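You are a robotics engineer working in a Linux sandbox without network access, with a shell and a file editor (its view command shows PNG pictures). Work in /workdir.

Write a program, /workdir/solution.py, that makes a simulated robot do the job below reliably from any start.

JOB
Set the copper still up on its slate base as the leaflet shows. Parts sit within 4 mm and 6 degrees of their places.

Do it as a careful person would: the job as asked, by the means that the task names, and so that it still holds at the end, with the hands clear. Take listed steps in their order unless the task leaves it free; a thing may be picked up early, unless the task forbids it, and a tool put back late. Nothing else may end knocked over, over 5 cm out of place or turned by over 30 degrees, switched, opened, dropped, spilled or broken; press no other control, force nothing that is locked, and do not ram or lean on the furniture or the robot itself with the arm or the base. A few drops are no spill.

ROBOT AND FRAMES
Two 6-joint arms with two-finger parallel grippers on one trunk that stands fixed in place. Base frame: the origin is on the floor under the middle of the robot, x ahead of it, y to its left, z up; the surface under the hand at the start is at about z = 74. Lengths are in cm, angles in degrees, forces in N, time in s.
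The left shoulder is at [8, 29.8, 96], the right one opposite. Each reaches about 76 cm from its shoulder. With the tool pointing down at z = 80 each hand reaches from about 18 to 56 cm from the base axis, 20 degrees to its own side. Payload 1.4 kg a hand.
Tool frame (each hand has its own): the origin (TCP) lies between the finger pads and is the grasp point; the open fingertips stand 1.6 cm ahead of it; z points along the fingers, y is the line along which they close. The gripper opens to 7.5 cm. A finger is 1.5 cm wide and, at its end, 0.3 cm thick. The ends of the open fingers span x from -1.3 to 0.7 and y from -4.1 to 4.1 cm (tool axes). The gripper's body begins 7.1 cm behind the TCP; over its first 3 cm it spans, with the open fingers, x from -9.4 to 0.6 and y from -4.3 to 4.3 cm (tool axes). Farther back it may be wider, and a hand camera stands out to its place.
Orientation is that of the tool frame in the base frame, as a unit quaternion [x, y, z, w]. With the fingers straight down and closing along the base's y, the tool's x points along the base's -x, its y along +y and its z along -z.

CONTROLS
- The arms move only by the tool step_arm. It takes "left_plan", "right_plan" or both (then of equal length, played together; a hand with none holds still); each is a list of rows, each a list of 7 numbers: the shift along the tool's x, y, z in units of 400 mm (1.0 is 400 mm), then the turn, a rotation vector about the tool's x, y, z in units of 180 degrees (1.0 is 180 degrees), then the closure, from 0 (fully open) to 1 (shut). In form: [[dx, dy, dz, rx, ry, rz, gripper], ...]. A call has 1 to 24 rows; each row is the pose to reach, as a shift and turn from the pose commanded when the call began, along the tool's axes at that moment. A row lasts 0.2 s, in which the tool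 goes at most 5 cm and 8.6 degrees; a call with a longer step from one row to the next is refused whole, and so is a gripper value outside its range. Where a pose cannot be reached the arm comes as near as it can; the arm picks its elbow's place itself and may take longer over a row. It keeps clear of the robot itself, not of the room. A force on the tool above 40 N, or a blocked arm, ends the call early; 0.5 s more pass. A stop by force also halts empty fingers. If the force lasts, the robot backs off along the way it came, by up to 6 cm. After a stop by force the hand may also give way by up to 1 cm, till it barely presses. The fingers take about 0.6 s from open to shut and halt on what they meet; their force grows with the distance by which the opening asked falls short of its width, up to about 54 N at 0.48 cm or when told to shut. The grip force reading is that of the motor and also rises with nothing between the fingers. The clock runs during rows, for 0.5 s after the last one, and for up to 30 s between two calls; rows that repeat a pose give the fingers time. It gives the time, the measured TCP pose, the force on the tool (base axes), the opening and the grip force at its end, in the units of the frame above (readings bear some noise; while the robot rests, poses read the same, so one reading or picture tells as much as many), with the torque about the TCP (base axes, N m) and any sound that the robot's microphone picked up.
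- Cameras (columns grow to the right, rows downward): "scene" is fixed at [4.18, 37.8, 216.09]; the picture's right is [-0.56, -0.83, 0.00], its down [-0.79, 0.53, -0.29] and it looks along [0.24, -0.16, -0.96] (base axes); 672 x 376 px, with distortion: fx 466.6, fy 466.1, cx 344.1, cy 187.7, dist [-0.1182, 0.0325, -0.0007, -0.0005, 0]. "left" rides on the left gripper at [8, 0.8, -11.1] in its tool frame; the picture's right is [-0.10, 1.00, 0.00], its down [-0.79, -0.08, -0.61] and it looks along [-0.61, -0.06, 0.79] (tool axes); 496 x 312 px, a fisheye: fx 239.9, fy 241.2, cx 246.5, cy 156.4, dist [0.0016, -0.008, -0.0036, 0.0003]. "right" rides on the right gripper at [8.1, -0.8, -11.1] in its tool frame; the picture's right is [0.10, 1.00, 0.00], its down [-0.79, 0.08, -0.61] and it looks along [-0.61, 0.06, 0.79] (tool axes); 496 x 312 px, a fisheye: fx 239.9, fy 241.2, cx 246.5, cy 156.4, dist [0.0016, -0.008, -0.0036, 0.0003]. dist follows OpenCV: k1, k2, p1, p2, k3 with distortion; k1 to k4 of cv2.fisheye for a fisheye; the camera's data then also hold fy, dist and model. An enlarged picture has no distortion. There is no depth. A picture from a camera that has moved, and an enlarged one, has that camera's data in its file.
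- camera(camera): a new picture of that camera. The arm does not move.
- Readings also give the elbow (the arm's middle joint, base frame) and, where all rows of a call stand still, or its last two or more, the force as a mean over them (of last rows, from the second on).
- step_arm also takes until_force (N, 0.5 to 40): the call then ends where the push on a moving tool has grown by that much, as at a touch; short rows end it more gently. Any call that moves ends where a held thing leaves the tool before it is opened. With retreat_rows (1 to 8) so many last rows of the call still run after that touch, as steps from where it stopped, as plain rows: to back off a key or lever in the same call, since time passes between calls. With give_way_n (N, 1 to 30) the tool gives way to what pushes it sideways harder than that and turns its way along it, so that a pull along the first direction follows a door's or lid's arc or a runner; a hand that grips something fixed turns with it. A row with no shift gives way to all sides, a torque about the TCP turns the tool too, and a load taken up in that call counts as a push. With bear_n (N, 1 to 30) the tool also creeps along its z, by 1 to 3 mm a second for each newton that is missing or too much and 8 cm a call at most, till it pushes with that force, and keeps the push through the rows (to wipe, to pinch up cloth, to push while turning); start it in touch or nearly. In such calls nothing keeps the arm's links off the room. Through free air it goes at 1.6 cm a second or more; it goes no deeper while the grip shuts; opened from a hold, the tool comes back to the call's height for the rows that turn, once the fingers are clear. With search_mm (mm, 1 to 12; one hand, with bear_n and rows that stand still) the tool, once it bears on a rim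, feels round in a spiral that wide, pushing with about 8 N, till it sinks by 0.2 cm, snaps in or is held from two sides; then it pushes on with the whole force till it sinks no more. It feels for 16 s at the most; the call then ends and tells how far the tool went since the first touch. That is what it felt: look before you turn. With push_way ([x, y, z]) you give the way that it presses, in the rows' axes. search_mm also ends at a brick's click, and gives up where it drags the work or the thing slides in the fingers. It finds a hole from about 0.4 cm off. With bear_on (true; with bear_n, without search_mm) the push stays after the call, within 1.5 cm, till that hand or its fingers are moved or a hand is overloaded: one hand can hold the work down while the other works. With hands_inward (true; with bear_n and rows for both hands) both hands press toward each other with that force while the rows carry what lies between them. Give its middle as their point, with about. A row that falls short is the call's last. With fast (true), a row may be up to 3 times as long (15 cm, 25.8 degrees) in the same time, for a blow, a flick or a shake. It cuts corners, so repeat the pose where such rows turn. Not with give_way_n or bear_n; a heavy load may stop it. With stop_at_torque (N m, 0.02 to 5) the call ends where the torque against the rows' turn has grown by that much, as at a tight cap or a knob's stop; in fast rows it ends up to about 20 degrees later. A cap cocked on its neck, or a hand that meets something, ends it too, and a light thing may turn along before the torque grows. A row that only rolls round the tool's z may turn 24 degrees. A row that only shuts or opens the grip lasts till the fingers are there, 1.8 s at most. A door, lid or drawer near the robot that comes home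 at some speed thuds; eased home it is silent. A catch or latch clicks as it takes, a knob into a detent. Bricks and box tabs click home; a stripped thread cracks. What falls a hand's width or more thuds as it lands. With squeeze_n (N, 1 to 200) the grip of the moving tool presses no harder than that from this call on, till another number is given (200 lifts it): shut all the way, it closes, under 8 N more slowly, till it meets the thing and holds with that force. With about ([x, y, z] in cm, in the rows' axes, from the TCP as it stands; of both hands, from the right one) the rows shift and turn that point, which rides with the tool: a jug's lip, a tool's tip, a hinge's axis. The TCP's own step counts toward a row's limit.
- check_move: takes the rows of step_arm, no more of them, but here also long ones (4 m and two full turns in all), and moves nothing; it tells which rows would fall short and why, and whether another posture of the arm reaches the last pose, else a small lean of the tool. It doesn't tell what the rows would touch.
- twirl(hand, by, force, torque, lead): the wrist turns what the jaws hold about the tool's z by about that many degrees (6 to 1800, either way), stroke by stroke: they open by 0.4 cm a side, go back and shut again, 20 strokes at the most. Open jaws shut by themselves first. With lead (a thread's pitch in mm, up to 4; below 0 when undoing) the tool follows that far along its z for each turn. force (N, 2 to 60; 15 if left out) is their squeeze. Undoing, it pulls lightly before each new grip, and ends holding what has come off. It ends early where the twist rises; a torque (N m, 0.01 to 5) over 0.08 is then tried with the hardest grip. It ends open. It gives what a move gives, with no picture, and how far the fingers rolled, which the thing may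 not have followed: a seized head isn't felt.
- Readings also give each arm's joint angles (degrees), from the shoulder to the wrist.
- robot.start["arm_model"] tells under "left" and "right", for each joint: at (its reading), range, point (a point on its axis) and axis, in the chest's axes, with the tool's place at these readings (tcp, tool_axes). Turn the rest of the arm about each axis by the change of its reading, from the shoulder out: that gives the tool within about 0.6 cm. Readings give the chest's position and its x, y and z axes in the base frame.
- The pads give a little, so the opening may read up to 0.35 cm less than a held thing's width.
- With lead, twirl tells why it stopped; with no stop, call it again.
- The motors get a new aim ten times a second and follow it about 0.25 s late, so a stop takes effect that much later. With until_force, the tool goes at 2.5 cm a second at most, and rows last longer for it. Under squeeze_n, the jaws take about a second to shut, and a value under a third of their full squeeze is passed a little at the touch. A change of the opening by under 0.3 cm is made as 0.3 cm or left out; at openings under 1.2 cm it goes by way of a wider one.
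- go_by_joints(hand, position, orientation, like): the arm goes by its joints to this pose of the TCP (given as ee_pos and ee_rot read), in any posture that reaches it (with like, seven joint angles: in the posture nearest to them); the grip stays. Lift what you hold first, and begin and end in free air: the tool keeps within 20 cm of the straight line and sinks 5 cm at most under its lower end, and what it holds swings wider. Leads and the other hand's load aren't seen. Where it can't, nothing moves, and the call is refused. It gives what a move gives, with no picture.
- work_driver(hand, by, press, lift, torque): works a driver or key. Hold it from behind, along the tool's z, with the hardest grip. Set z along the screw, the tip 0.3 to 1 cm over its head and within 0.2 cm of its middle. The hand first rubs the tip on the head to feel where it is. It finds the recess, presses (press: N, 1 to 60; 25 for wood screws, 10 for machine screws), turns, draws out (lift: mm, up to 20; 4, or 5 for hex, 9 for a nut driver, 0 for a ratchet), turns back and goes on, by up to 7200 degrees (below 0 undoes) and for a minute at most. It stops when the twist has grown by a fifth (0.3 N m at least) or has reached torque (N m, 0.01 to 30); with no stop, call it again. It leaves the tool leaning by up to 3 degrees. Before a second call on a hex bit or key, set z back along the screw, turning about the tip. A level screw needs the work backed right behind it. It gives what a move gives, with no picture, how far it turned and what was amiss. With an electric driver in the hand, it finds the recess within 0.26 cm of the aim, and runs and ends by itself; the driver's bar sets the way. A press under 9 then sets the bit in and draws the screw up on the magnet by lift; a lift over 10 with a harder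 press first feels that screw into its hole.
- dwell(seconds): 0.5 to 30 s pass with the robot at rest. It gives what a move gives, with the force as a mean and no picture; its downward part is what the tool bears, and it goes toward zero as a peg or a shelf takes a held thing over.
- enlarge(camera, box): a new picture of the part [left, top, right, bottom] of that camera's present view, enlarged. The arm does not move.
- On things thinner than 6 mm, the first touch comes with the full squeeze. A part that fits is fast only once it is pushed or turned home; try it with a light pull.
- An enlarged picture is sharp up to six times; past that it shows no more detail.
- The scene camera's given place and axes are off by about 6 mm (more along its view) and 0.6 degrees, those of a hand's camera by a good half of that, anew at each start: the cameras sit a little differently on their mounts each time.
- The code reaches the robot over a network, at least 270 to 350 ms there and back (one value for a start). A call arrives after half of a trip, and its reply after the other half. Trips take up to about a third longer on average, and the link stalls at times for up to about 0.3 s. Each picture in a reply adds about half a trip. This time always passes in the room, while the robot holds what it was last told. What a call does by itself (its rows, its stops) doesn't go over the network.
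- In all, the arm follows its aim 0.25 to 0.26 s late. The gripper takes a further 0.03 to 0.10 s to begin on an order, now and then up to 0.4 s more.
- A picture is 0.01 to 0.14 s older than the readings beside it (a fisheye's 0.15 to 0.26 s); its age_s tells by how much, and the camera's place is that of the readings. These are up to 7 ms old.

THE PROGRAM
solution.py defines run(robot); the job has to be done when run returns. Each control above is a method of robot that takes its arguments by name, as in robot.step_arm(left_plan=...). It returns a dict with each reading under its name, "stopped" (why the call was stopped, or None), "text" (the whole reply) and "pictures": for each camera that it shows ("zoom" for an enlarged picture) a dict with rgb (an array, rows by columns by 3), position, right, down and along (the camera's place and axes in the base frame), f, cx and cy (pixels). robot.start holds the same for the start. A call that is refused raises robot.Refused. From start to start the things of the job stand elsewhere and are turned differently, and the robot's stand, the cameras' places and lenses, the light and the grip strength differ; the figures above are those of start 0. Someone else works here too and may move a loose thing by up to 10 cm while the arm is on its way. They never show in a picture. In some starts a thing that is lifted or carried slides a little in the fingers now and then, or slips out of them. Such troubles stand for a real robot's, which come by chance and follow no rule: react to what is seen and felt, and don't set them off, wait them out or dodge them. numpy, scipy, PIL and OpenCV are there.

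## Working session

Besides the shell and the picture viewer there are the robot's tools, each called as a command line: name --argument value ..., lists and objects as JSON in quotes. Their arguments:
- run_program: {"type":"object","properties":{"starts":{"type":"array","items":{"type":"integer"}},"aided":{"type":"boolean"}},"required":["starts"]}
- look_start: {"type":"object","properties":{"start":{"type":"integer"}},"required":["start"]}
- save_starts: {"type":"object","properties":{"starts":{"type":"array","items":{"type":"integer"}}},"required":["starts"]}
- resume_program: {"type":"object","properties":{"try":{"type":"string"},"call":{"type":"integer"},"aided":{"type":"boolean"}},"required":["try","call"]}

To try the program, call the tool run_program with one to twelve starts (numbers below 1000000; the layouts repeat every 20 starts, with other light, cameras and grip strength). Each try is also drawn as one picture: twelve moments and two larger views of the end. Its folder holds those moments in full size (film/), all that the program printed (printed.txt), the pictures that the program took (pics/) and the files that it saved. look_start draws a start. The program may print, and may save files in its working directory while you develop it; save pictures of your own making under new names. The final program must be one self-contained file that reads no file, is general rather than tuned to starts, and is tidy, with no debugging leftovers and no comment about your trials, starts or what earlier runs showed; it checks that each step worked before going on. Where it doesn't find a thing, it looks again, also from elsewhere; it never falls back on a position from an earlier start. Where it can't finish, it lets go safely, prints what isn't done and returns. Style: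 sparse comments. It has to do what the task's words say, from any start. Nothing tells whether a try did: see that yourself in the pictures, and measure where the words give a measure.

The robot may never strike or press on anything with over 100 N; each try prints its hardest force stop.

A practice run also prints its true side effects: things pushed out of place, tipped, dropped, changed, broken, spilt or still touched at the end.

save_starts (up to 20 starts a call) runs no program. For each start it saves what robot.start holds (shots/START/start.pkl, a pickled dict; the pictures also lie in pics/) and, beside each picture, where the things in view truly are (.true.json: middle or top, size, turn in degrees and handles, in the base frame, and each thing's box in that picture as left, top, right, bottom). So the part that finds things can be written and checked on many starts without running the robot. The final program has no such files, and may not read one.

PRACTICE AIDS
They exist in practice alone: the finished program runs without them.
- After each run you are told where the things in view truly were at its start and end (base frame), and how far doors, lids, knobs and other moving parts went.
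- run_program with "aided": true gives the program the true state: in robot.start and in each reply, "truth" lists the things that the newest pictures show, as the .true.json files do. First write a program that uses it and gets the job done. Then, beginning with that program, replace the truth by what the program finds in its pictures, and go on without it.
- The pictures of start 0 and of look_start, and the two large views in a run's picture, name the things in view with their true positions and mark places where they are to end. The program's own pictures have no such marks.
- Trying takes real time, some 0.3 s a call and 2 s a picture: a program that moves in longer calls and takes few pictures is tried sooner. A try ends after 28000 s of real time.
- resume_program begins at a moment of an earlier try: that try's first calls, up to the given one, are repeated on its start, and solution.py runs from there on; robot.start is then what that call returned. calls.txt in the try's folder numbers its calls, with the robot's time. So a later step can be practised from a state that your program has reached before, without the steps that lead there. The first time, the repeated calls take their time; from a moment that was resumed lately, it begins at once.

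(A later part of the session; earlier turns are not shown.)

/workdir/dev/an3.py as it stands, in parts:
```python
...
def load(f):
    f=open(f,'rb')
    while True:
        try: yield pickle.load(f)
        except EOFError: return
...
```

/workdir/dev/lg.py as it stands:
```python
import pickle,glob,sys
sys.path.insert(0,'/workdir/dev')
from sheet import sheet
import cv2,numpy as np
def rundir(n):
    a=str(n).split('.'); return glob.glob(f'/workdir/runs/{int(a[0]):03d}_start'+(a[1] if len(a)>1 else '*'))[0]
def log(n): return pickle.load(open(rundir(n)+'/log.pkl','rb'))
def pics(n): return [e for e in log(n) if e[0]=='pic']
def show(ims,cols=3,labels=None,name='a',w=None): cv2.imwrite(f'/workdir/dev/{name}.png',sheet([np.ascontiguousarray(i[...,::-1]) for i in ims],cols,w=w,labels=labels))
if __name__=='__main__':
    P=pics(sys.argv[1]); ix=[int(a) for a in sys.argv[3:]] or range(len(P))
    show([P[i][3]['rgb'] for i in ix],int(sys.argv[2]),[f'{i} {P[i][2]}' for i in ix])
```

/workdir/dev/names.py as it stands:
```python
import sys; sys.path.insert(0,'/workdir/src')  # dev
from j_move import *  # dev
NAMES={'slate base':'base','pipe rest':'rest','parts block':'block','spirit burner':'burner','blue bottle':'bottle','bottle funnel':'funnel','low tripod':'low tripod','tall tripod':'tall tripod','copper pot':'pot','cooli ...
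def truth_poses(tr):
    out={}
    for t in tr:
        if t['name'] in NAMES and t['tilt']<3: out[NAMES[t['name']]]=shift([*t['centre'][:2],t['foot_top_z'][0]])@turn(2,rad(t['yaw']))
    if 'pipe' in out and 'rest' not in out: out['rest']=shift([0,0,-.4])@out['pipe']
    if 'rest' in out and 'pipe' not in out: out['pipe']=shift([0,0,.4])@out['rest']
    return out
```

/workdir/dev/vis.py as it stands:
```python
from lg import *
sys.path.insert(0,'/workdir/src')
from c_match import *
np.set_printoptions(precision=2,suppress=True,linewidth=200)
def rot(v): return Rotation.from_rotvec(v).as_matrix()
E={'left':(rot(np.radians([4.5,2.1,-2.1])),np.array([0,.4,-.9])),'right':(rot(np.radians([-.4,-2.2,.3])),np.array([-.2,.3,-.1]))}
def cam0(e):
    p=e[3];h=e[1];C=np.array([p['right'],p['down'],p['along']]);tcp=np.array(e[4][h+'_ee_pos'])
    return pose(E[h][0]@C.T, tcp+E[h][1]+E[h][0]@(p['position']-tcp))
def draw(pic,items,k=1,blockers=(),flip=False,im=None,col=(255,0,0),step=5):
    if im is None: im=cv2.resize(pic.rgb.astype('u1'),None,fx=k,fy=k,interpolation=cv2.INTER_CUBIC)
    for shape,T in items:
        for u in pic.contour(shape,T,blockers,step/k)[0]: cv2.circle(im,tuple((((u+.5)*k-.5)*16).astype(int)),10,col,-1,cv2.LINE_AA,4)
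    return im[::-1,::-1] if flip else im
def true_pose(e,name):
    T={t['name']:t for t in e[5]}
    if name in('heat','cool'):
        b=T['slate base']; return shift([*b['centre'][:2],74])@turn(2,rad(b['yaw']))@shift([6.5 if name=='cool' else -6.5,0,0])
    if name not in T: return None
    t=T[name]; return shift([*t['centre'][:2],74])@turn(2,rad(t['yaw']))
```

```bash
cd /workdir/runs; for s in 23 24 25 33 36 38; do echo "== $s"; tail -n 22 016_start$s/log.txt | cut -c1-150; done
```

```text
== 23
   p173 c444 pipe:61 rest:55 tall t:54 bottle:54 base:83
     appr 0.04 0.40 0.13
   p174 c446 pipe:64 rest:55 tall t:54 bottle:53 base:82
     appr 0.05 0.22 0.05
   p175 c448 pipe:66 rest:56 tall t:55 bottle:54 base:84
     appr 0.02 0.11 -0.03
     closed 1.43 1.50
   p176 c452 pipe:31 rest:57 tall t:52 funnel:66 bottle:54 base:76
   p177 c453 pipe:26 rest:58 tall t:54 funnel:67 bottle:55 base:77
LOST the pipe is not where it was
PLACE pipe right on dome t=899 c453
   p178 c456 pipe:29 coil:59 bucket:73 dome:60 column:61 pot:68 low tr:34
   p179 c457 pipe:29 coil:63(54) bucket:74 dome:61 column:60 pot:67 low tr:34
LOST the pipe is not where it was
PLACE pipe right on dome t=908 c457
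   p180 c459 pipe:32 bucket:77 dome:61 column:64 pot:69 low tr:36
   p181 c460 pipe:31 bucket:76 dome:61 column:59 pot:68 low tr:35
LOST the pipe is not where it was
PLACE pipe right on dome t=912 c460
   p182 c462 pipe:33 bucket:75 dome:62 column:61 pot:69 low tr:38
   p183 c463 pipe:32 bucket:76 dome:63 column:61 pot:69 low tr:39
LOST the pipe is not where it was
== 24
     hover 8.90 0.08 8.47 0.29
   p161 c386 coil:75 bucket:73
     hover 8.90 0.12 8.45 0.34
   p162 c388 coil:75 bucket:74
     hover 8.90 0.10 8.55 0.26
   p163 c390 coil:73 bucket:79
     hover 6.40 0.07 6.33 0.22
   p164 c392 coil:74 bucket:74
     hover 3.90 0.04 3.84 0.12
   p165 c394 coil:79 bucket:76
     hover 2.25 0.07 2.13 0.34
   p166 c396 coil:86 bucket:63 tall t:43
     lower 1.15 0.10 0.92 0.36
   p167 c398 bucket:68 tall t:59
   p168 c399 bucket:68 tall t:59
LOST the coil is not where it was
PLACE coil left on bucket t=756 c399
STOPPED no clear way
PLACE coil left on bucket t=756 c399
STOPPED no clear way
PLACE coil left on bucket t=756 c399
STOPPED no clear way
== 25
   p146 c354 coil:70
   p147 c356 coil:70 bucket:87 pot:68
     hover 8.90 0.24 8.16 1.14
   p148 c358 coil:71 bucket:91
     hover 8.90 0.09 9.14 0.20
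   p149 c360 coil:68 bucket:73 pot:73 steam :70
     hover 6.40 0.22 6.37 0.14
   p150 c362 coil:62 bucket:68 pot:71 steam :68
     hover 3.90 0.09 3.54 0.31
   p151 c364 coil:66 bucket:68 pot:70 steam :70
     hover 3.90 0.11 3.77 0.07
   p152 c366 coil:70 bucket:70 pot:67 steam :64
     hover 2.25 0.07 2.41 0.14
   p153 c368 coil:74 bucket:63 tall t:90 pot:70
     lower 1.15 0.07 1.07 0.68
   p154 c370 bucket:69 tall t:71 pot:69 low tr:61
   p155 c371 bucket:70 tall t:51 pot:68 low tr:57
LOST the coil is not where it was
PLACE coil right on bucket t=753 c371
STOPPED no clear way
PLACE coil right on bucket t=753 c371
STOPPED no clear way
== 33
     hover 8.90 0.17 8.98 0.17
   p161 c380 coil:75 bucket:72
     hover 6.40 0.04 6.17 0.31
   p162 c382 coil:79 bucket:63
     hover 3.90 0.08 3.49 0.49
   p163 c384 coil:79 bucket:74
     hover 3.90 0.00 4.08 0.24
   p164 c386 coil:90 bucket:65
     hover 2.25 0.20 1.74 0.61
   p165 c388 coil:86 bucket:69
     hover 2.25 0.07 2.17 0.10
   p166 c390 coil:95 bucket:66
     lower 1.15 0.08 1.35 0.06
   p167 c392 bucket:64 tall t:60
   p168 c393 bucket:63 tall t:59
LOST the coil is not where it was
PLACE coil right on bucket t=743 c393
STOPPED no clear way
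PLACE coil right on bucket t=743 c393
STOPPED no clear way
PLACE coil right on bucket t=743 c393
STOPPED no clear way
== 36
   p43 c102 funnel:4 rest:94 pipe:78 base:51
LOST the funnel is not where it was
     plan funnel 0.33
PICK funnel right tilt 35 t=194 c103 cpu 7
   p45 c106 funnel:4 rest:91 pipe:78 base:52
   p46 c107 funnel:5 rest:91 pipe:79 base:51
LOST the funnel is not where it was
     plan funnel 0.33
PICK funnel right tilt 35 t=200 c108 cpu 8
   p48 c111 funnel:4 rest:93 pipe:81 base:56
   p49 c112 funnel:5 rest:93 pipe:80 base:55
LOST the funnel is not where it was
     plan funnel 0.33
PICK funnel right tilt 35 t=206 c113 cpu 8
   p51 c116 funnel:4 rest:92 pipe:77 base:55
   p52 c117 funnel:4 rest:93 pipe:77 base:53
LOST the funnel is not where it was
     plan funnel 0.32
PICK funnel right tilt 35 t=211 c118 cpu 9
   p54 c121 funnel:5 rest:93 pipe:81 base:57
   p55 c122 funnel:4 rest:93 pipe:77 base:54
LOST the funnel is not where it was
== 38
   p61 c143 bottle:76 funnel:6 burner:90 base:75
LOST the funnel is not where it was
     plan funnel 0.01
PICK funnel right tilt 35 t=278 c144 cpu 10
   p63 c147 bottle:70 funnel:8 burner:77 base:73
   p64 c148 bottle:72 funnel:7 burner:76 base:72
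LOST the funnel is not where it was
     plan funnel 0.01
PICK funnel right tilt 35 t=284 c149 cpu 11
   p66 c152 bottle:71 funnel:8 burner:77 base:71
   p67 c153 bottle:71 funnel:8 burner:75 base:72
LOST the funnel is not where it was
     plan funnel 0.01
PICK funnel right tilt 35 t=290 c154 cpu 11
   p69 c157 bottle:70 funnel:8 burner:77 base:72
   p70 c158 bottle:72 funnel:8 burner:76 base:71
LOST the funnel is not where it was
     plan funnel 0.01
PICK funnel right tilt 35 t=296 c159 cpu 11
   p72 c162 bottle:70 funnel:8 burner:76 base:72
   p73 c163 bottle:72 funnel:8 burner:77 base:72
LOST the funnel is not where it was
```

```bash
cd /workdir/dev; cat an3.py sv.py replay.py; python3 an3.py '../runs/016*/log.pkl' | tail -60
```

```text
# estimated minus true offset of a held part from its support, along / across the view and upward
from replay import *
from names import *
np.set_printoptions(precision=2,suppress=True,linewidth=200)
def load(f):
    f=open(f,'rb')
    while True:
        try: yield pickle.load(f)
        except EOFError: return
def report(files,verbose=True):
  R={}; P={}
  for f in files:
    tr=None; seen={}
    for e in load(f):
        if e[0]=='pic' and e[4]: tr={NAMES.get(t['name']):t for t in e[4]}; seen.update(tr)
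        if e[0]!='state' or not tr: continue
        s=e[2]; T=s['things']; cam=s['cam']
        est=lambda n:apply(T[n],(SHAPES[n].low+SHAPES[n].high)/2*[1,1,0]+[0,0,tr.get(n,seen[n])['size'][2]/2 if 0 else SHAPES[n].high[2]/2])
        for n,(sup,at,sink,free) in STEPS.items():
            if n in tr and sup in seen and n in T and sup in T and s['width']<GRIPS[n][0][1]+.3 and norm(T[n][:3,3]-s['tool'][:3,3])<11:
                d=apply(inv(T[sup]),apply(T[n],[-6.5,0,3.3] if n=='pipe' else [0,0,0]))-at
                if np.hypot(*d[:2])<.5 and sink<d[2]<sink+1.5:
                    err=(est(n)-est(sup))-(np.array(tr[n]['centre'])-seen[sup]['centre']); v=unit((T[n][:3,3]-cam[:3,3])*[1,1,0])
                    R.setdefault(n,{}).setdefault(f,[]).append([err@v,err@np.cross(UP,v),err[2]])
  for n,d in R.items():
    m=np.array([np.mean(v,0) for v in d.values()]); print(n.ljust(12),'mean',m.mean(0),'sd',m.std(0),*(('along',m[:,0],'across',m[:,1]) if verbose else ()))
if __name__=='__main__': report([f for a in sys.argv[1:] for f in glob.glob(a)])
# sv.py run cols zoom pic[:thing] ... : pictures with the logged belief drawn in
from replay import *
from names import *
from vis import draw
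def views(n,want,f=None):
    P={}; S={}
    for e in stream(n):
        if e[0]=='pic' and e[1] in want: P[e[1]]=e
        if e[0]=='state' and e[1] in want: S[e[1]]=e[2]
    if os.environ.get('RF'):
        import an3
        for e in an3.load(f'/tmp/rf{n}.pkl'):
            if e[0]=='state' and e[1] in want: S[e[1]].update(e[2]); S[e[1]]['tools'][e[2]['arm']]=(e[2]['tool'],e[2]['width'])
    return P,S
def getpic(e):
    z=dict(e[3]); z['rgb']=cv2.imdecode(z['rgb'],1)[...,::-1]; return Picture(z)
if __name__=='__main__':
    n,cols,W=sys.argv[1],int(sys.argv[2]),int(sys.argv[3]); A=[a.split(':') for a in sys.argv[4:]]; P,S=views(n,[int(a[0]) for a in A]); ims=[]
    for a in A:
        k=int(a[0]); pic=getpic(P[k]); s=S.get(k); z=1
        if s:
            back=inv(s['cam']); items={m:(SHAPES[m],back@T) for m,T in s['things'].items()}
            if len(a)>1 and a[1]!='raw':
                u=pic.project(apply(items[a[1]][1],SHAPES[a[1]].corners)); c=(u.min(0)+u.max(0))/2; r=(u.max(0)-u.min(0)).max()*.58; z=W/2/r
        else: items={}
        im=cv2.resize(pic.rgb.astype('u1'),None,fx=z,fy=z,interpolation=cv2.INTER_CUBIC)
        if a[-1]!='raw':
            for m,it in items.items():
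                if apply(it[1],it[0].middle)[2]>3: draw(pic,[it],z,[v for o,v in items.items() if o!=m]+[(hand(round(w,1),.1),back@T) for T,w in s['tools'].values()],im=im,col=(0,255,0),step=7)
        im=cv2.getRectSubPix(im,(W,W),tuple(c*z)) if z!=1 else cv2.resize(im,(W,W),interpolation=cv2.INTER_AREA)
        ims.append(im[::-1,::-1])
    show(ims,cols,[':'.join(a) for a in A])
# replays a logged run through a program (same calls assumed)
from lg import *
import os,time
def stream(n):
    f=open(rundir(n)+'/log.pkl','rb')
    while True:
        try: yield pickle.load(f)
        except EOFError: return
class End(BaseException): pass
class Replay:
    Refused=ValueError
    def __init__(s,n):
        s.d=rundir(n); s.L=[e for e in stream(n) if e[0] in('start','step','pic')]; s.start=s.L[0][1]; s.i=0; s.png=sorted(glob.glob(s.d+'/pics/*zoom.png'),key=lambda f:int(os.path.basename(f).split('_')[0]))
    def nxt(s,k):
        s.i+=1
        if s.i>=len(s.L) or s.L[s.i][0]!=k: raise End(s.i)
        return s.L[s.i]
    def step_arm(s,**k): return s.nxt('step')[3]
    def enlarge(s,**k):
        e=s.nxt('pic'); z=dict(e[3]); z['rgb']=cv2.imread(s.png[e[1]-1])[...,::-1] if e[1]<=len(s.png) else cv2.imdecode(z['rgb'],1)[...,::-1]
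        return dict(pictures=dict(zoom=z),truth=e[4])
if __name__=='__main__':
    import importlib; m=importlib.import_module(sys.argv[1])
    for n in sys.argv[2:]:
        r=Replay(n); d=f'/tmp/rp{n}'; os.makedirs(d,exist_ok=True); os.chdir(d)
        try: m.run(r)
        except End as e: print('end',e,len(r.L))
burner       mean [-0.05  0.01 -0.06] sd [0.02 0.04 0.02] along [-0.02 -0.04 -0.04 -0.05 -0.08 -0.04 -0.09 -0.07] across [-0.02  0.03  0.06 -0.03 -0.03 -0.03  0.02  0.05]
bottle       mean [-0.03 -0.   -0.03] sd [0.07 0.03 0.06] along [-0.17 -0.04  0.02  0.07 -0.   -0.11  0.04 -0.04] across [-0.04 -0.03  0.04 -0.01  0.04 -0.03 -0.    0.01]
funnel       mean [-0.15 -0.01 -0.02] sd [0.02 0.03 0.03] along [-0.16 -0.14 -0.17 -0.11 -0.15 -0.13 -0.16] across [ 0.02 -0.03 -0.06 -0.03  0.02  0.   -0.01]
low tripod   mean [ 0.04  0.   -0.11] sd [0.05 0.03 0.04] along [-0.04  0.05  0.07 -0.02  0.11  0.07] across [-0.02  0.06 -0.03 -0.03  0.03  0.  ]
tall tripod  mean [ 0.08  0.02 -0.07] sd [0.1  0.04 0.03] along [ 0.01  0.17 -0.07  0.1   0.03  0.24] across [-0.03  0.02 -0.01  0.02 -0.01  0.11]
pot          mean [-0.    0.04 -0.01] sd [0.02 0.02 0.02] along [-0.01 -0.01 -0.01 -0.01  0.04 -0.02] across [ 0.06  0.05 -0.    0.03  0.04  0.03]
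bucket       mean [ 0.01 -0.    0.01] sd [0.04 0.03 0.02] along [ 0.04 -0.07  0.06  0.04 -0.01  0.02] across [-0.02 -0.03 -0.05  0.05  0.02  0.  ]
steam plate  mean [ 0.05 -0.01 -0.  ] sd [0.06 0.03 0.02] along [ 0.03  0.07  0.01  0.17 -0.02  0.02] across [-0.02 -0.02  0.04  0.02 -0.02 -0.05]
coil         mean [-0.01  0.   -0.02] sd [0.02 0.03 0.08] along [ 0.01  0.01 -0.01 -0.02 -0.01 -0.05] across [ 0.04 -0.   -0.05  0.   -0.02  0.04]
column       mean [ 0.04 -0.03  0.  ] sd [0.   0.01 0.01] along [0.03 0.04 0.04] across [-0.04 -0.03 -0.01]
basket       mean [0.05 0.02 0.01] sd [0.03 0.04 0.01] along [0.03 0.03 0.09] across [ 0.08 -0.02  0.01]
dome         mean [ 0.06  0.02 -0.  ] sd [0.04 0.05 0.  ] along [0.06 0.02 0.11] across [ 0.05 -0.05  0.08]
pipe         mean [-0.23 -0.02  0.04] sd [0.06 0.03 0.  ] along [-0.29 -0.17] across [-0.05  0.02]
thermometer  mean [ 0.04 -0.04 -0.02] sd [0.01 0.01 0.01] along [0.03 0.05] across [-0.02 -0.05]
```

```bash
cd /workdir/runs; grep -n -A22 -m1 "PICK funnel" 016_start36/log.txt | cut -c1-150; echo; grep -n -A40 -m1 "PICK funnel" 016_start38/log.txt | cut -c1-150; echo; grep -n -A14 -m1 "PICK pipe" 016_start23/log.txt | cut -c1-150; for s in 20 30; do echo == $s; grep -E "placed|LOST|STOP" 016_start$s/log.txt; done
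```

```text
85:PICK funnel right tilt 35 t=188 c98 cpu 7
86-   p42 c101 funnel:5 rest:87 pipe:76 base:53
87-   p43 c102 funnel:4 rest:94 pipe:78 base:51
88-LOST the funnel is not where it was
89-     plan funnel 0.33
90-PICK funnel right tilt 35 t=194 c103 cpu 7
91-   p45 c106 funnel:4 rest:91 pipe:78 base:52
92-   p46 c107 funnel:5 rest:91 pipe:79 base:51
93-LOST the funnel is not where it was
94-     plan funnel 0.33
95-PICK funnel right tilt 35 t=200 c108 cpu 8
96-   p48 c111 funnel:4 rest:93 pipe:81 base:56
97-   p49 c112 funnel:5 rest:93 pipe:80 base:55
98-LOST the funnel is not where it was
99-     plan funnel 0.33
100-PICK funnel right tilt 35 t=206 c113 cpu 8
101-   p51 c116 funnel:4 rest:92 pipe:77 base:55
102-   p52 c117 funnel:4 rest:93 pipe:77 base:53
103-LOST the funnel is not where it was
104-     plan funnel 0.32
105-PICK funnel right tilt 35 t=211 c118 cpu 9
106-   p54 c121 funnel:5 rest:93 pipe:81 base:57
107-   p55 c122 funnel:4 rest:93 pipe:77 base:54

93:PICK funnel right tilt 35 t=201 c104 cpu 8
94-   p46 c109 funnel:58 block:92
95-   p47 c111 funnel:64 block:90
96-     appr 0.08 -0.05 0.18
97-   p48 c113 funnel:64 block:90
98-     appr -0.01 -0.04 0.05
99-     closed 3.56 3.60
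100-   p49 c117 funnel:65
101-PLACE funnel right on bottle t=230 c117
102-   p50 c120 funnel:61 bottle:61 burner:73 base:74
103-   p51 c122 funnel:69 bottle:66 burner:73 base:84
104-     hover 2.10 0.13 1.63 0.19
105-   p52 c124 funnel:68 bottle:67 burner:74 base:84
106-     hover 2.10 0.21 1.68 0.49
107-   p53 c126 funnel:68 bottle:67 burner:73 base:81
108-     hover 2.10 0.09 1.99 0.00
109-   p54 c128 funnel:69 bottle:68 burner:74 base:83
110-     hover 1.65 0.14 1.75 0.31
111-   p55 c130 funnel:69 bottle:66 burner:73 base:82
112-     hover 1.65 0.09 1.68 0.19
113-   p56 c132 funnel:71 bottle:69 burner:89 base:90
114-     lower 0.55 0.76 1.17 1.72
115-   p57 c134 funnel:71 bottle:35 burner:89 base:89
116-     lower 0.25 0.38 0.38 0.80
117-   p58 c136 funnel:71 bottle:40 burner:87 base:89
118-     lower -0.05 0.59 0.30 1.32
119-   p59 c138 funnel:71 bottle:58 burner:33 base:86
120-     lower -0.35 0.96 0.21 1.97
121-   p60 c142 bottle:72 funnel:6 burner:85 base:75
122-   p61 c143 bottle:76 funnel:6 burner:90 base:75
123-LOST the funnel is not where it was
124-     plan funnel 0.01
125-PICK funnel right tilt 35 t=278 c144 cpu 10
126-   p63 c147 bottle:70 funnel:8 burner:77 base:73
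127-   p64 c148 bottle:72 funnel:7 burner:76 base:72
128-LOST the funnel is not where it was
129-     plan funnel 0.01
130-PICK funnel right tilt 35 t=284 c149 cpu 11
131-   p66 c152 bottle:71 funnel:8 burner:77 base:71
132-   p67 c153 bottle:71 funnel:8 burner:75 base:72
133-LOST the funnel is not where it was

323:PICK pipe right tilt 34 t=791 c402 cpu 28
324-   p159 c408 pipe:74 rest:75 base:90
325-   p160 c410 pipe:74 rest:68 base:95
326-     appr -0.04 0.02 0.06
327-     closed 1.14 1.20
328-   p161 c414 pipe:85 rest:57 tall t:59 base:89
329-PLACE pipe right on rest t=819 c414
330-   p162 c418 pipe:84 rest:40 tall t:52 base:85
331-   p163 c420 pipe:85 rest:43 tall t:61 base:86
332-     hover 2.00 0.32 1.75 0.09
333-   p164 c422 pipe:84 rest:43 tall t:58 base:85
334-     hover 2.00 0.23 1.76 0.12
335-   p165 c424 pipe:83 rest:42 tall t:58 base:86
336-     hover 1.55 0.22 1.55 0.27
337-   p166 c426 pipe:82 rest:43 tall t:60 base:87
== 20
     placed burner 0.03 0.06 0.33
     placed bottle 0.08 0.11 0.28
     placed funnel 0.12 0.04 0.18
     placed low tripod 0.07 -0.01 0.12
     placed tall tripod 0.19 -0.04 0.12
     placed pot 0.08 0.04 0.54
     placed bucket 0.16 0.03 0.14
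     placed steam plate 0.04 -0.01 3.88
     placed coil 0.12 0.26 2.89
     placed column 0.03 -0.01 0.20
     placed basket 0.16 -0.01 0.47
     placed dome 0.03 0.17 0.39
     placed pipe 0.13 0.34 2.13
     placed pipe 0.13 0.11 0.57
     placed thermometer 0.24 0.10 0.21
     placed thermometer 0.10 -0.02 0.12
== 30
     placed burner 0.06 0.09 0.36
     placed bottle 0.07 0.18 0.37
     placed funnel 0.05 0.10 0.44
     placed low tripod 0.07 -0.01 0.52
     placed tall tripod 0.02 -0.07 0.42
     placed pot 0.01 0.04 0.27
     placed bucket 0.02 0.05 0.36
     placed steam plate 0.14 -0.02 0.16
     placed coil 0.06 -0.05 0.38
     placed column 0.03 -0.00 0.11
     placed basket 0.19 -0.02 0.64
     placed dome 0.09 -0.05 0.32
     placed pipe 0.20 0.20 1.89
     placed pipe 0.12 0.22 0.44
     placed pipe 0.11 0.02 1.00
     placed thermometer 0.19 0.07 0.35
     placed thermometer 0.03 -0.02 0.60
```

```bash
cd /workdir/dev; rm -f a.png; python3 sv.py 16.38 4 360 55 56 57 58 59 60; sed -n 337,365p ../runs/016_start23/log.txt | cut -c1-130; cat lg.py vis.py
```

```text
   p166 c426 pipe:82 rest:43 tall t:60 base:87
     hover 1.55 0.14 1.56 0.18
   p167 c428 pipe:82 rest:42 tall t:59 base:86
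     hover 1.55 0.14 1.53 0.31
   p168 c430 pipe:83 rest:41 tall t:58 base:87
     hover 1.55 0.09 1.52 0.17
   p169 c432 pipe:78 rest:43 tall t:56 base:88
     lower 0.45 0.10 0.34 0.05
   p170 c434 pipe:77 rest:44 tall t:56 base:89
     lower 0.10 0.09 0.19 0.06
   p171 c438 pipe:75 rest:40 tall t:58 base:87
     placed pipe 0.16 0.19 1.48
     plan pipe 7.75
PICK pipe right tilt 40 t=867 c438 cpu 30
   p172 c442 pipe:76 rest:57 tall t:54 bottle:53 base:81
   p173 c444 pipe:61 rest:55 tall t:54 bottle:54 base:83
     appr 0.04 0.40 0.13
   p174 c446 pipe:64 rest:55 tall t:54 bottle:53 base:82
     appr 0.05 0.22 0.05
   p175 c448 pipe:66 rest:56 tall t:55 bottle:54 base:84
     appr 0.02 0.11 -0.03
     closed 1.43 1.50
   p176 c452 pipe:31 rest:57 tall t:52 funnel:66 bottle:54 base:76
   p177 c453 pipe:26 rest:58 tall t:54 funnel:67 bottle:55 base:77
LOST the pipe is not where it was
PLACE pipe right on dome t=899 c453
   p178 c456 pipe:29 coil:59 bucket:73 dome:60 column:61 pot:68 low tr:34
   p179 c457 pipe:29 coil:63(54) bucket:74 dome:61 column:60 pot:67 low tr:34
LOST the pipe is not where it was
import pickle,glob,sys
sys.path.insert(0,'/workdir/dev')
from sheet import sheet
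import cv2,numpy as np
def rundir(n):
    a=str(n).split('.'); return glob.glob(f'/workdir/runs/{int(a[0]):03d}_start'+(a[1] if len(a)>1 else '*'))[0]
def log(n): return pickle.load(open(rundir(n)+'/log.pkl','rb'))
def pics(n): return [e for e in log(n) if e[0]=='pic']
def show(ims,cols=3,labels=None,name='a',w=None): cv2.imwrite(f'/workdir/dev/{name}.png',sheet([np.ascontiguousarray(i[...,::-1]) for i in ims],cols,w=w,labels=labels))
if __name__=='__main__':
    P=pics(sys.argv[1]); ix=[int(a) for a in sys.argv[3:]] or range(len(P))
    show([P[i][3]['rgb'] for i in ix],int(sys.argv[2]),[f'{i} {P[i][2]}' for i in ix])
from lg import *
sys.path.insert(0,'/workdir/src')
from c_match import *
np.set_printoptions(precision=2,suppress=True,linewidth=200)
def rot(v): return Rotation.from_rotvec(v).as_matrix()
E={'left':(rot(np.radians([4.5,2.1,-2.1])),np.array([0,.4,-.9])),'right':(rot(np.radians([-.4,-2.2,.3])),np.array([-.2,.3,-.1]))}
def cam0(e):
    p=e[3];h=e[1];C=np.array([p['right'],p['down'],p['along']]);tcp=np.array(e[4][h+'_ee_pos'])
    return pose(E[h][0]@C.T, tcp+E[h][1]+E[h][0]@(p['position']-tcp))
def draw(pic,items,k=1,blockers=(),flip=False,im=None,col=(255,0,0),step=5):
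    if im is None: im=cv2.resize(pic.rgb.astype('u1'),None,fx=k,fy=k,interpolation=cv2.INTER_CUBIC)
    for shape,T in items:
        for u in pic.contour(shape,T,blockers,step/k)[0]: cv2.circle(im,tuple((((u+.5)*k-.5)*16).astype(int)),10,col,-1,cv2.LINE_AA,4)
    return im[::-1,::-1] if flip else im
def true_pose(e,name):
    T={t['name']:t for t in e[5]}
    if name in('heat','cool'):
        b=T['slate base']; return shift([*b['centre'][:2],74])@turn(2,rad(b['yaw']))@shift([6.5 if name=='cool' else -6.5,0,0])
    if name not in T: return None
    t=T[name]; return shift([*t['centre'][:2],74])@turn(2,rad(t['yaw']))
```

View /workdir/dev/a.png

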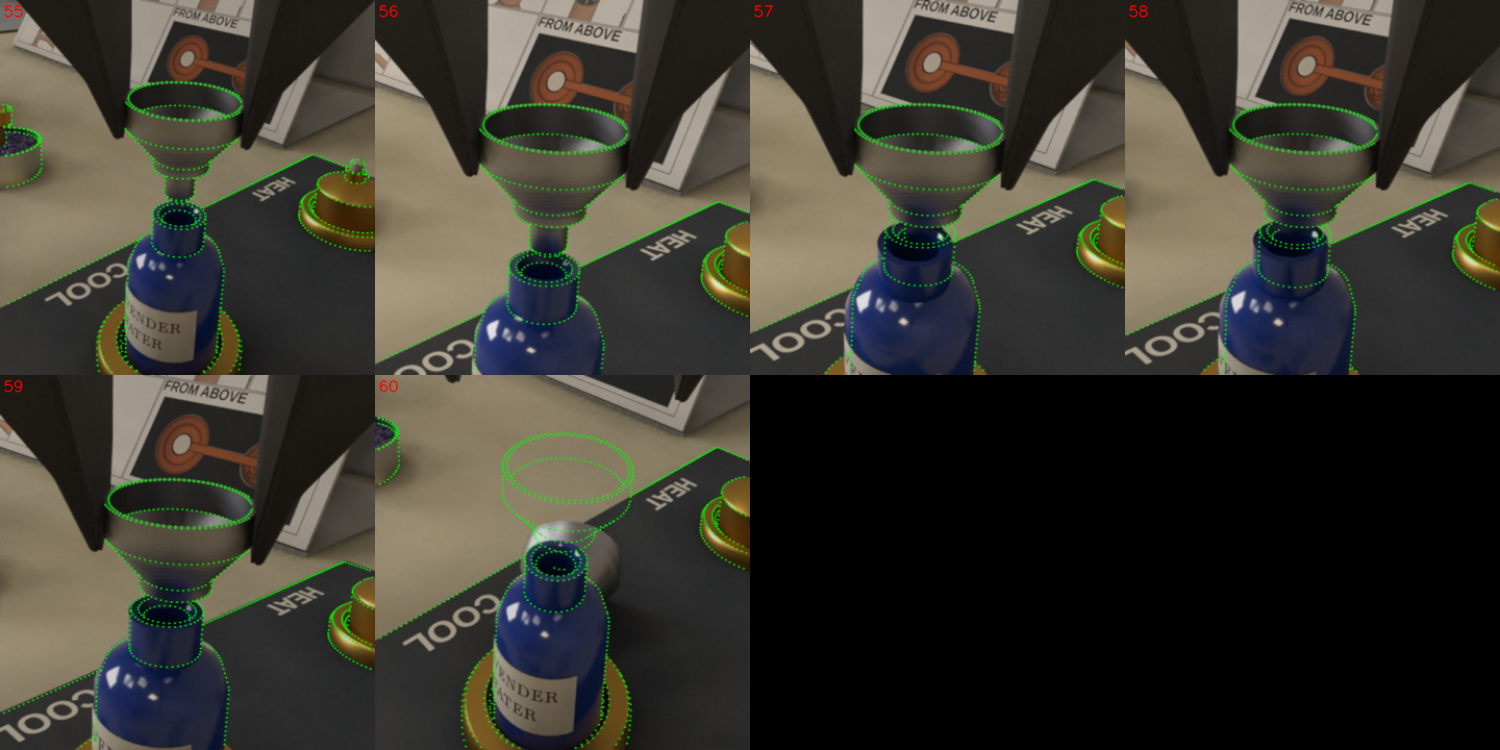

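```bash
cd /workdir/dev; rm -f a.png; python3 sv.py 16.23 3 480 171 173 175 176 177 178
```

```text
(no output)
```

View /workdir/dev/a.png

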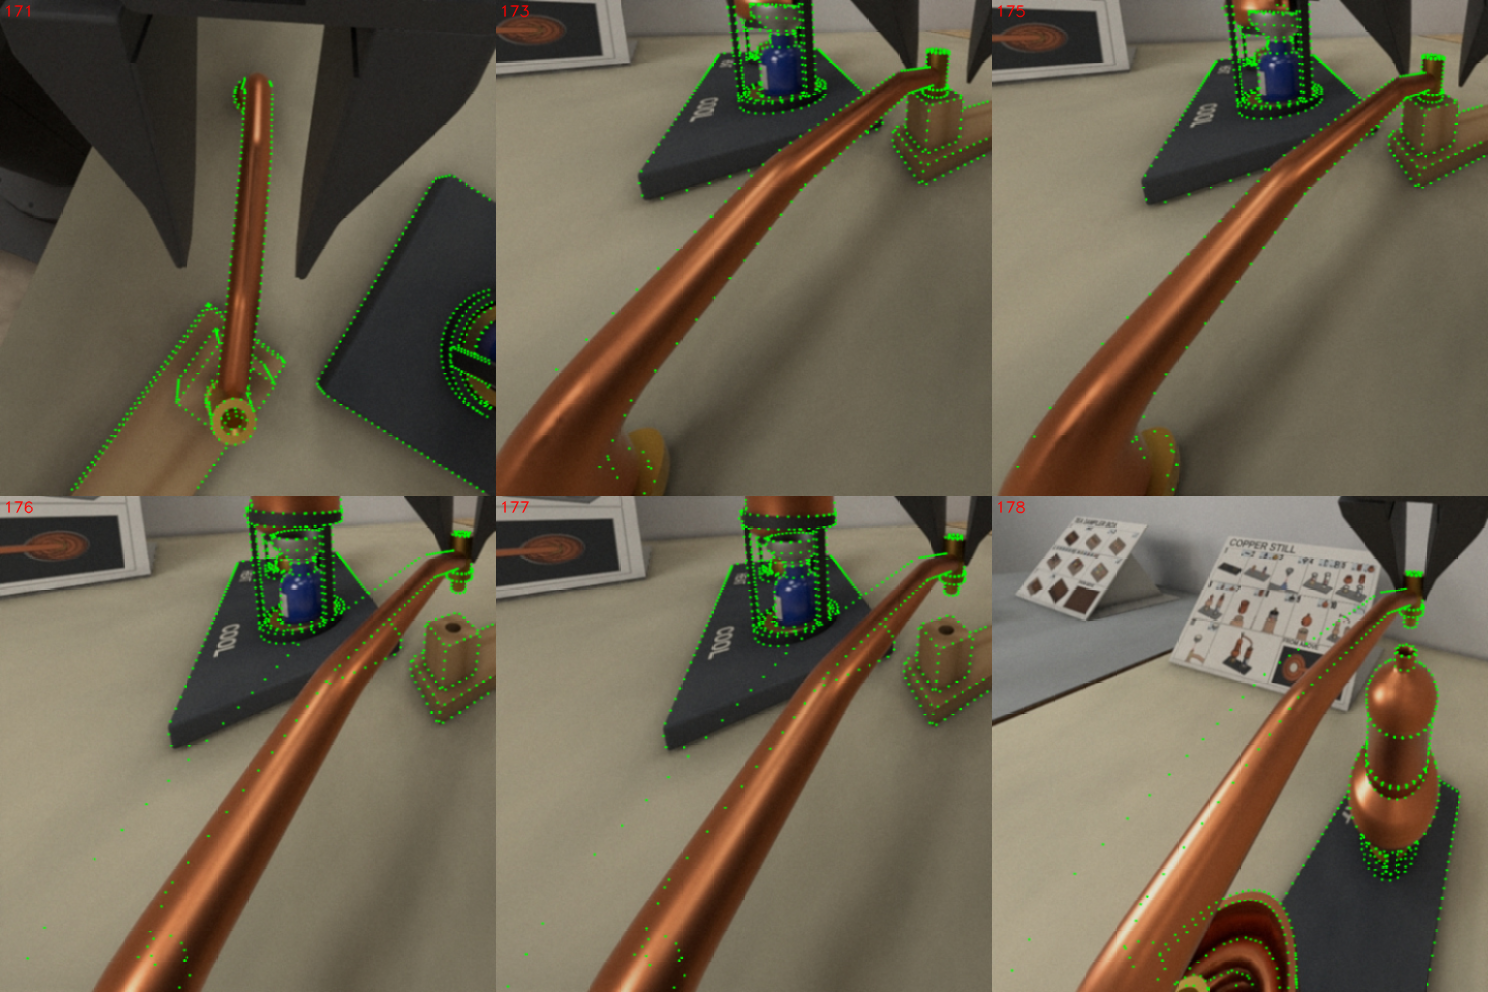

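```bash
cd /workdir/runs; for d in 01[3-6]*; do echo "== $d picks $(grep -c PICK $d/log.txt) $(grep -E 'STOP call|SOUND' $d/log.txt | cut -c1-150 | head -4)"; grep -E "KNOW|LOST" $d/log.txt | tail -n +17 | uniq -c | head -8 | tr '\n' ';'; echo; done; ls 016_start20 016_start20/pics | head -30
```

```text
== 013_start0 picks  

== 013_start1 picks  

== 013_start10 picks  

== 013_start12 picks  

== 013_start2 picks  

== 013_start9 picks  

== 014_start1 picks 17 
      1 KNOW rest;      1 LOST the tall tripod is not where it was;      1 LOST the column is not where it was;
== 014_start2 picks 15 
      1 KNOW rest;      1 LOST the pot is not where it was;      1 KNOW pot;      1 LOST the column is not where it was;
== 014_start7 picks 16 
      1 KNOW rest;      1 LOST the tall tripod is not where it was;
== 014_start9 picks 18 
      1 KNOW rest;      1 LOST the low tripod is not where it was;      1 KNOW low tripod;
== 015_start0 picks  

== 015_start21 picks  

== 015_start42 picks  

== 016_start20 picks 16 
      1 KNOW rest;
== 016_start23 picks 14 
      1 KNOW rest;      4 LOST the pipe is not where it was;
== 016_start24 picks 10 
      1 KNOW rest;      2 LOST the coil is not where it was;
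== 016_start25 picks 9 
      1 KNOW rest;      2 LOST the coil is not where it was;
== 016_start30 picks 17 
      1 KNOW block;
== 016_start33 picks 10 
      1 KNOW rest;      1 LOST the steam plate is not where it was;      1 KNOW steam plate;      2 LOST the coil is not where it was;
== 016_start36 picks 7 
      1 KNOW rest;      5 LOST the funnel is not where it was;
== 016_start38 picks 7 
      1 KNOW rest;      5 LOST the funnel is not where it was;
016_start20:
calls.txt
film
film.png
log.pkl
log.txt
pics
printed.txt
solution.py

016_start20/pics:
000_left.json
000_left.png
000_right.json
000_right.png
000_scene.json
000_scene.png
004_zoom.json
004_zoom.png
006_zoom.json
006_zoom.png
009_zoom.json
009_zoom.png
011_zoom.json
011_zoom.png
014_zoom.json
014_zoom.png
017_zoom.json
017_zoom.png
019_zoom.jsongrep: 013_start0/log.txt: No such file or directory
grep: 013_start0/log.txt: No such file or directory
grep: 013_start0/log.txt: No such file or directory
grep: 013_start1/log.txt: No such file or directory
grep: 013_start1/log.txt: No such file or directory
grep: 013_start1/log.txt: No such file or directory
grep: 013_start10/log.txt: No such file or directory
grep: 013_start10/log.txt: No such file or directory
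grep: 013_start10/log.txt: No such file or directory
grep: 013_start12/log.txt: No such file or directory
grep: 013_start12/log.txt: No such file or directory
grep: 013_start12/log.txt: No such file or directory
grep: 013_start2/log.txt: No such file or directory
grep: 013_start2/log.txt: No such file or directory
grep: 013_start2/log.txt: No such file or directory
grep: 013_start9/log.txt: No such file or directory
grep: 013_start9/log.txt: No such file or directory
grep: 013_start9/log.txt: No such file or directory
grep: 015_start0/log.txt: No such file or directory
grep: 015_start0/log.txt: No such file or directory
grep: 015_start0/log.txt: No such file or directory
grep: 015_start21/log.txt: No such file or directory
grep: 015_start21/log.txt: No such file or directory
grep: 015_start21/log.txt: No such file or directory
grep: 015_start42/log.txt: No such file or directory
grep: 015_start42/log.txt: No such file or directory
grep: 015_start42/log.txt: No such file or directory
```

```bash
cd /workdir; ls shots | tr '\n' ' '; ls shots/0 shots/0/pics; python3 -c "
import json;d=json.load(open('shots/0/pics/000_scene.true.json'));print(json.dumps(d)[:1500])"; cat dev/pl.py dev/fake.py dev/fk7.py dev/refilter.py dev/scale.py
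```

```text
0 1 10 11 12 13 14 15 16 17 18 19 2 3 4 5 6 7 8 9 shots/0:
pics
start.pkl

shots/0/pics:
000_left.json
000_left.png
000_left.true.json
000_right.json
000_right.png
000_right.true.json
000_scene.json
000_scene.png
000_scene.true.json
{"time_s": 0.0, "things": [{"name": "slate base", "centre": [53.5, 6.7, 75.2], "size": [26.0, 12.0, 2.5], "yaw": 143.0, "tilt": 0, "foot_top_z": [74.0, 76.5], "box": [318, 108, 357, 184]}, {"name": "spirit burner", "centre": [33.3, 41.5, 75.8], "size": [3.6, 3.6, 3.6], "yaw": -35.0, "tilt": 0, "foot_top_z": [74.0, 77.6], "box": [273, 249, 285, 262]}, {"name": "low tripod", "centre": [45.6, 34.0, 76.7], "size": [5.9, 5.9, 5.4], "yaw": 91.0, "tilt": 0, "foot_top_z": [74.0, 79.4], "box": [267, 197, 288, 220]}, {"name": "copper pot", "centre": [48.3, 55.9, 77.3], "size": [8.6, 8.6, 6.6], "yaw": -78.0, "tilt": 0, "foot_top_z": [74.0, 80.6], "box": [199, 227, 227, 254]}, {"name": "steam plate", "centre": [64.3, 28.6, 75.3], "size": [4.9, 4.9, 2.7], "yaw": -153.0, "tilt": 0, "foot_top_z": [74.0, 76.7], "box": [256, 149, 271, 163]}, {"name": "copper column", "centre": [36.1, 52.7, 76.9], "size": [5.7, 5.7, 5.8], "yaw": 178.0, "tilt": 0, "foot_top_z": [74.0, 79.8], "box": [230, 257, 253, 278]}, {"name": "lavender basket", "centre": [54.5, 29.1, 76.2], "size": [4.9, 4.9, 4.5], "yaw": 83.0, "tilt": 0, "foot_top_z": [74.0, 78.5], "box": [269, 171, 282, 187]}, {"name": "copper dome", "centre": [35.8, 30.5, 76.9], "size": [5.9, 5.9, 5.8], "yaw": 87.0, "tilt": 0, "foot_top_z": [74.0, 79.8], "box": [296, 219, 315, 239]}, {"name": "blue bottle", "centre": [54.1, -13.7, 76.7], "size": [3.2, 3.2, 5.5], "yaw": 143.0, "tilt": 0, "foot_top_z": [74.0, 79.5], "box": [382, 104, 393, 118]}, {"name": "
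from fake import *
import time
np.set_printoptions(precision=1,suppress=True,linewidth=200)
def setup(k,cls=Planner):
    r=Fake(k); b=cls(r)
    for n,T in truth_poses(r.start['truth']).items(): b.things[n].put(T,doubt(.1,.5,.03,.02))
    for a in b.arms: a.q=a.solve(shift([27,50*a.side,105])@aim(.8*a.side,.35))[0]
    return b
if __name__=='__main__':
  print({n:len(grasps(n)[0]) for n in STEPS}); print(' '*22,' '.join(f'{n[:8]:8}' for n in STEPS))
  for k in [int(a) for a in sys.argv[1:]] or range(20):
    b=setup(k); out=[]; t0=time.time()
    for n in STEPS:
        p=b.things[n]; s=b.seat(p)
        B=b.efforts(p,s).min(2)+grasps(n)[2]
        if not p.known: out.append('?')
        else:
            A=b.efforts(p,Site(None,p.T)).min(2); C=A+B; i,j=np.unravel_index(C.argmin(),C.shape); G=grasps(n)[0][j,0]
            if np.isfinite(C.min()): out.append(f"{'LR'[i]}{np.degrees(np.arctan2(G[0,2],-G[2,2])) if n!='pipe' else angle(G[:3,2],-UP):.0f}:{C.min():.0f}")
            else: out.append('['+''.join(h for h,c in zip('lr',A.min(1)) if c<99)+'>'+''.join(h for h,c in zip('lr',B.min(1)) if c<99)+']')
        p.put(s.world,np.zeros(6))
    T=b.things['base'].T; print(f'{k:2} {T[0,3]:3.0f} {T[1,3]:3.0f} {np.degrees(np.arctan2(T[1,0],T[0,0])):4.0f} {time.time()-t0:4.1f}s',' '.join(f'{o:8}' for o in out))
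# kinematic stand-in for the robot: no pictures
from names import *
import pickle
class Fake:
    Refused=ValueError
    def __init__(s,k):
        s.start=pickle.load(open(f'/workdir/shots/{k}/start.pkl','rb')); s.r={k:v for k,v in s.start.items() if k!='pictures'}; s.t=0; s.n=0; s.np=0
        s.T={h:pose(Rotation.from_quat(s.r[h+'_ee_rot']).as_matrix(),s.r[h+'_ee_pos']) for h in SIDE}
        s.mount={h:inv(s.T[h])@camera_pose(s.start['pictures'][h]) for h in SIDE}
        import json,glob
        tr={}
        for f in glob.glob(f'/workdir/shots/{k}/pics/*.true.json'):
            j=json.load(open(f)); j=j if isinstance(j,list) else j['things']
            for t in j: tr[t['name']]=t
        s.start['truth']=list(tr.values())
    def step_arm(s,**k):
        for h in SIDE:
            if h+'_plan' not in k: continue
            rows=np.array(k[h+'_plan']); assert 1<=len(rows)<=24
            P=nudge(np.eye(4),np.hstack([rows[:,3:6]*np.pi,rows[:,:3]*40])); d=gap(np.concatenate([[np.eye(4)],P[:-1]]),P)
            assert norm(d[:,3:],axis=1).max()<5 and norm(d[:,:3],axis=1).max()<rad(8.6),d
            q,sl=ik(SIDE[h],s.T[h]@P); assert (sl>0).all() and (q>Q_LO-.01).all() and (q<Q_HI+.01).all(),(np.degrees(q),sl)
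            s.T[h]=s.T[h]@P[-1]; s.r[h+'_ee_pos']=s.T[h][:3,3]; s.r[h+'_ee_rot']=Rotation.from_matrix(s.T[h][:3,:3]).as_quat(); s.r[h+'_width']=7.5*(1-rows[-1,6]); s.t+=.2*len(rows)+.8; s.n+=1
        return dict(s.r,stopped=None)
    def enlarge(s,camera,box):
        C=s.T[camera]@s.mount[camera]; s.np+=1
        return dict(pictures=dict(zoom=dict(rgb=np.zeros((496,496,3),'u1'),position=C[:3,3],right=C[:3,0],down=C[:3,1],along=C[:3,2],f=400,cx=248,cy=248)),truth=s.start['truth'])
from fake import *
import os,e7,g_see
os.makedirs('/tmp/w',exist_ok=True); os.chdir('/tmp/w')
g_see.Bench.see=lambda *a:True
g_see.Bench.gauge=lambda *a:True
F=Fake.step_arm
def step(s,**k):
    r=F(s,**k)
    for h in SIDE:
        if h+'_plan' in k:
            if r[h+'_width']<.01: r[h+'_width']=s.r[h+'_width']=s.__dict__.get('w'+h,0)
            else: s.__dict__['w'+h]=r[h+'_width']-.8
    r['t']=s.t; return r
Fake.step_arm=step
for k in sys.argv[1:]:
    r=Fake(int(k)); e7.run(r); print(k,r.n,r.np); os.system("grep -A12 -E 'STOPPED|Trace|LOST' log.txt | grep -v '^   ' | head -12")
# runs the filter again over a logged run, with the present code
from replay import *
from names import *
import g_see
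def refilter(n,out=None,hook=None,stop=None):
    L=stream(n); st=next(L)[1]; cur={}
    class R: start=st; enlarge=staticmethod(lambda **k:dict(pictures=dict(zoom=cur['z'])))
    b=Worker(R); A={a.name:a for a in b.arms}; f=open(out,'wb') if out else None; line=[]; HOOK[:]=[lambda k,*a:line.append((k,*a))]; S={}; old=[]
    for e in L:
        if e[0]=='step':
            for h in A:
                if h+'_plan' in e[2]: A[h].read(e[3])
        elif e[0]=='pic':
            if stop and e[1]>stop: break
            z=dict(e[3]); z['rgb']=cv2.imdecode(z['rgb'],1)[...,::-1]; cur.update(z=z,np=e[1],truth=e[4]); a=A[e[2]['camera']]; pic=a.enlarge(np.zeros((1,3))); line.clear()
            if f: pickle.dump(('pic',e[1],0,0,e[4]),f)
        elif e[0]=='op':
            if e[1]=='gauge': b.gauge(A[e[2]])
            elif e[1]=='see' and n.startswith('14.') and cur['np']>18: old.append(b.things[e[3]])
            elif e[1]=='see': b.see(A[e[2]],pic,b.things[e[3]],*e[4],**e[5])
            elif e[1]=='regard': b.regard(A[e[2]],pic,[b.things[m] for m in e[3]],e[4])
            elif e[1]=='tie': b.belief.tie(b.things[e[2]],b.things[e[3]],*e[4:])
            elif e[1]=='pass_to': b.things[e[2]].pass_to(A.get(e[3]))
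            else: getattr(b.things[e[2]],e[1])(*e[3:])
        elif e[0]=='state':
            if old: b.regard(a,pic,old[-2:],old[-1].T[:3,3] if not old[-1].holder else old[-1].world[:3,3]-UP); old.clear()
            for l in line:
                if l[0]=='see': S.setdefault(l[1],[]).append(l[3])
            if hook: hook(b,a,pic,cur,line)
            if not f: continue
            pickle.dump(('state',e[1],dict(arm=a.name,width=a.width,cam=a.camera(),tool=a.tool(),things={k:t.world for k,t in b.things.items() if t.known})),f)
    if f: f.close()
    return b,S
def job(a):
    n,code=a; exec(code); return refilter(n,f'/tmp/rf{n}.pkl')[1]
def many(runs,code='',verbose=False):
    from multiprocessing import Pool; import an3
    with Pool(2) as p: S=p.map(job,[(n,code) for n in runs],1)
    an3.report([f'/tmp/rf{n}.pkl' for n in runs],verbose); print(' '.join(f"{k[:6]}:{np.median([x for s in S for x in s.get(k,[])])*100:.0f}" for k in SHAPES if any(k in s for s in S)))
if __name__=='__main__': many(sys.argv[1].split(','),sys.argv[2] if len(sys.argv)>2 else '',True)
from names import *
ORIG=dict(SHAPES)
def scaled(shape,s):
    def one(x):
        if isinstance(x,Lathe): return Lathe(*(x.p*s).ravel(),at=x.at)
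        if isinstance(x,Hull): return Hull(x.corners*s)
        return Tube(np.vstack([x.a,x.a[-1]+x.d[-1]])*s,x.r*s)
    return Shape(*map(one,shape.solids))
def rescale(**k):
    for n,s in k.items(): n=n.replace('_',' '); SHAPES[n]=scaled(ORIG[n],s)
```

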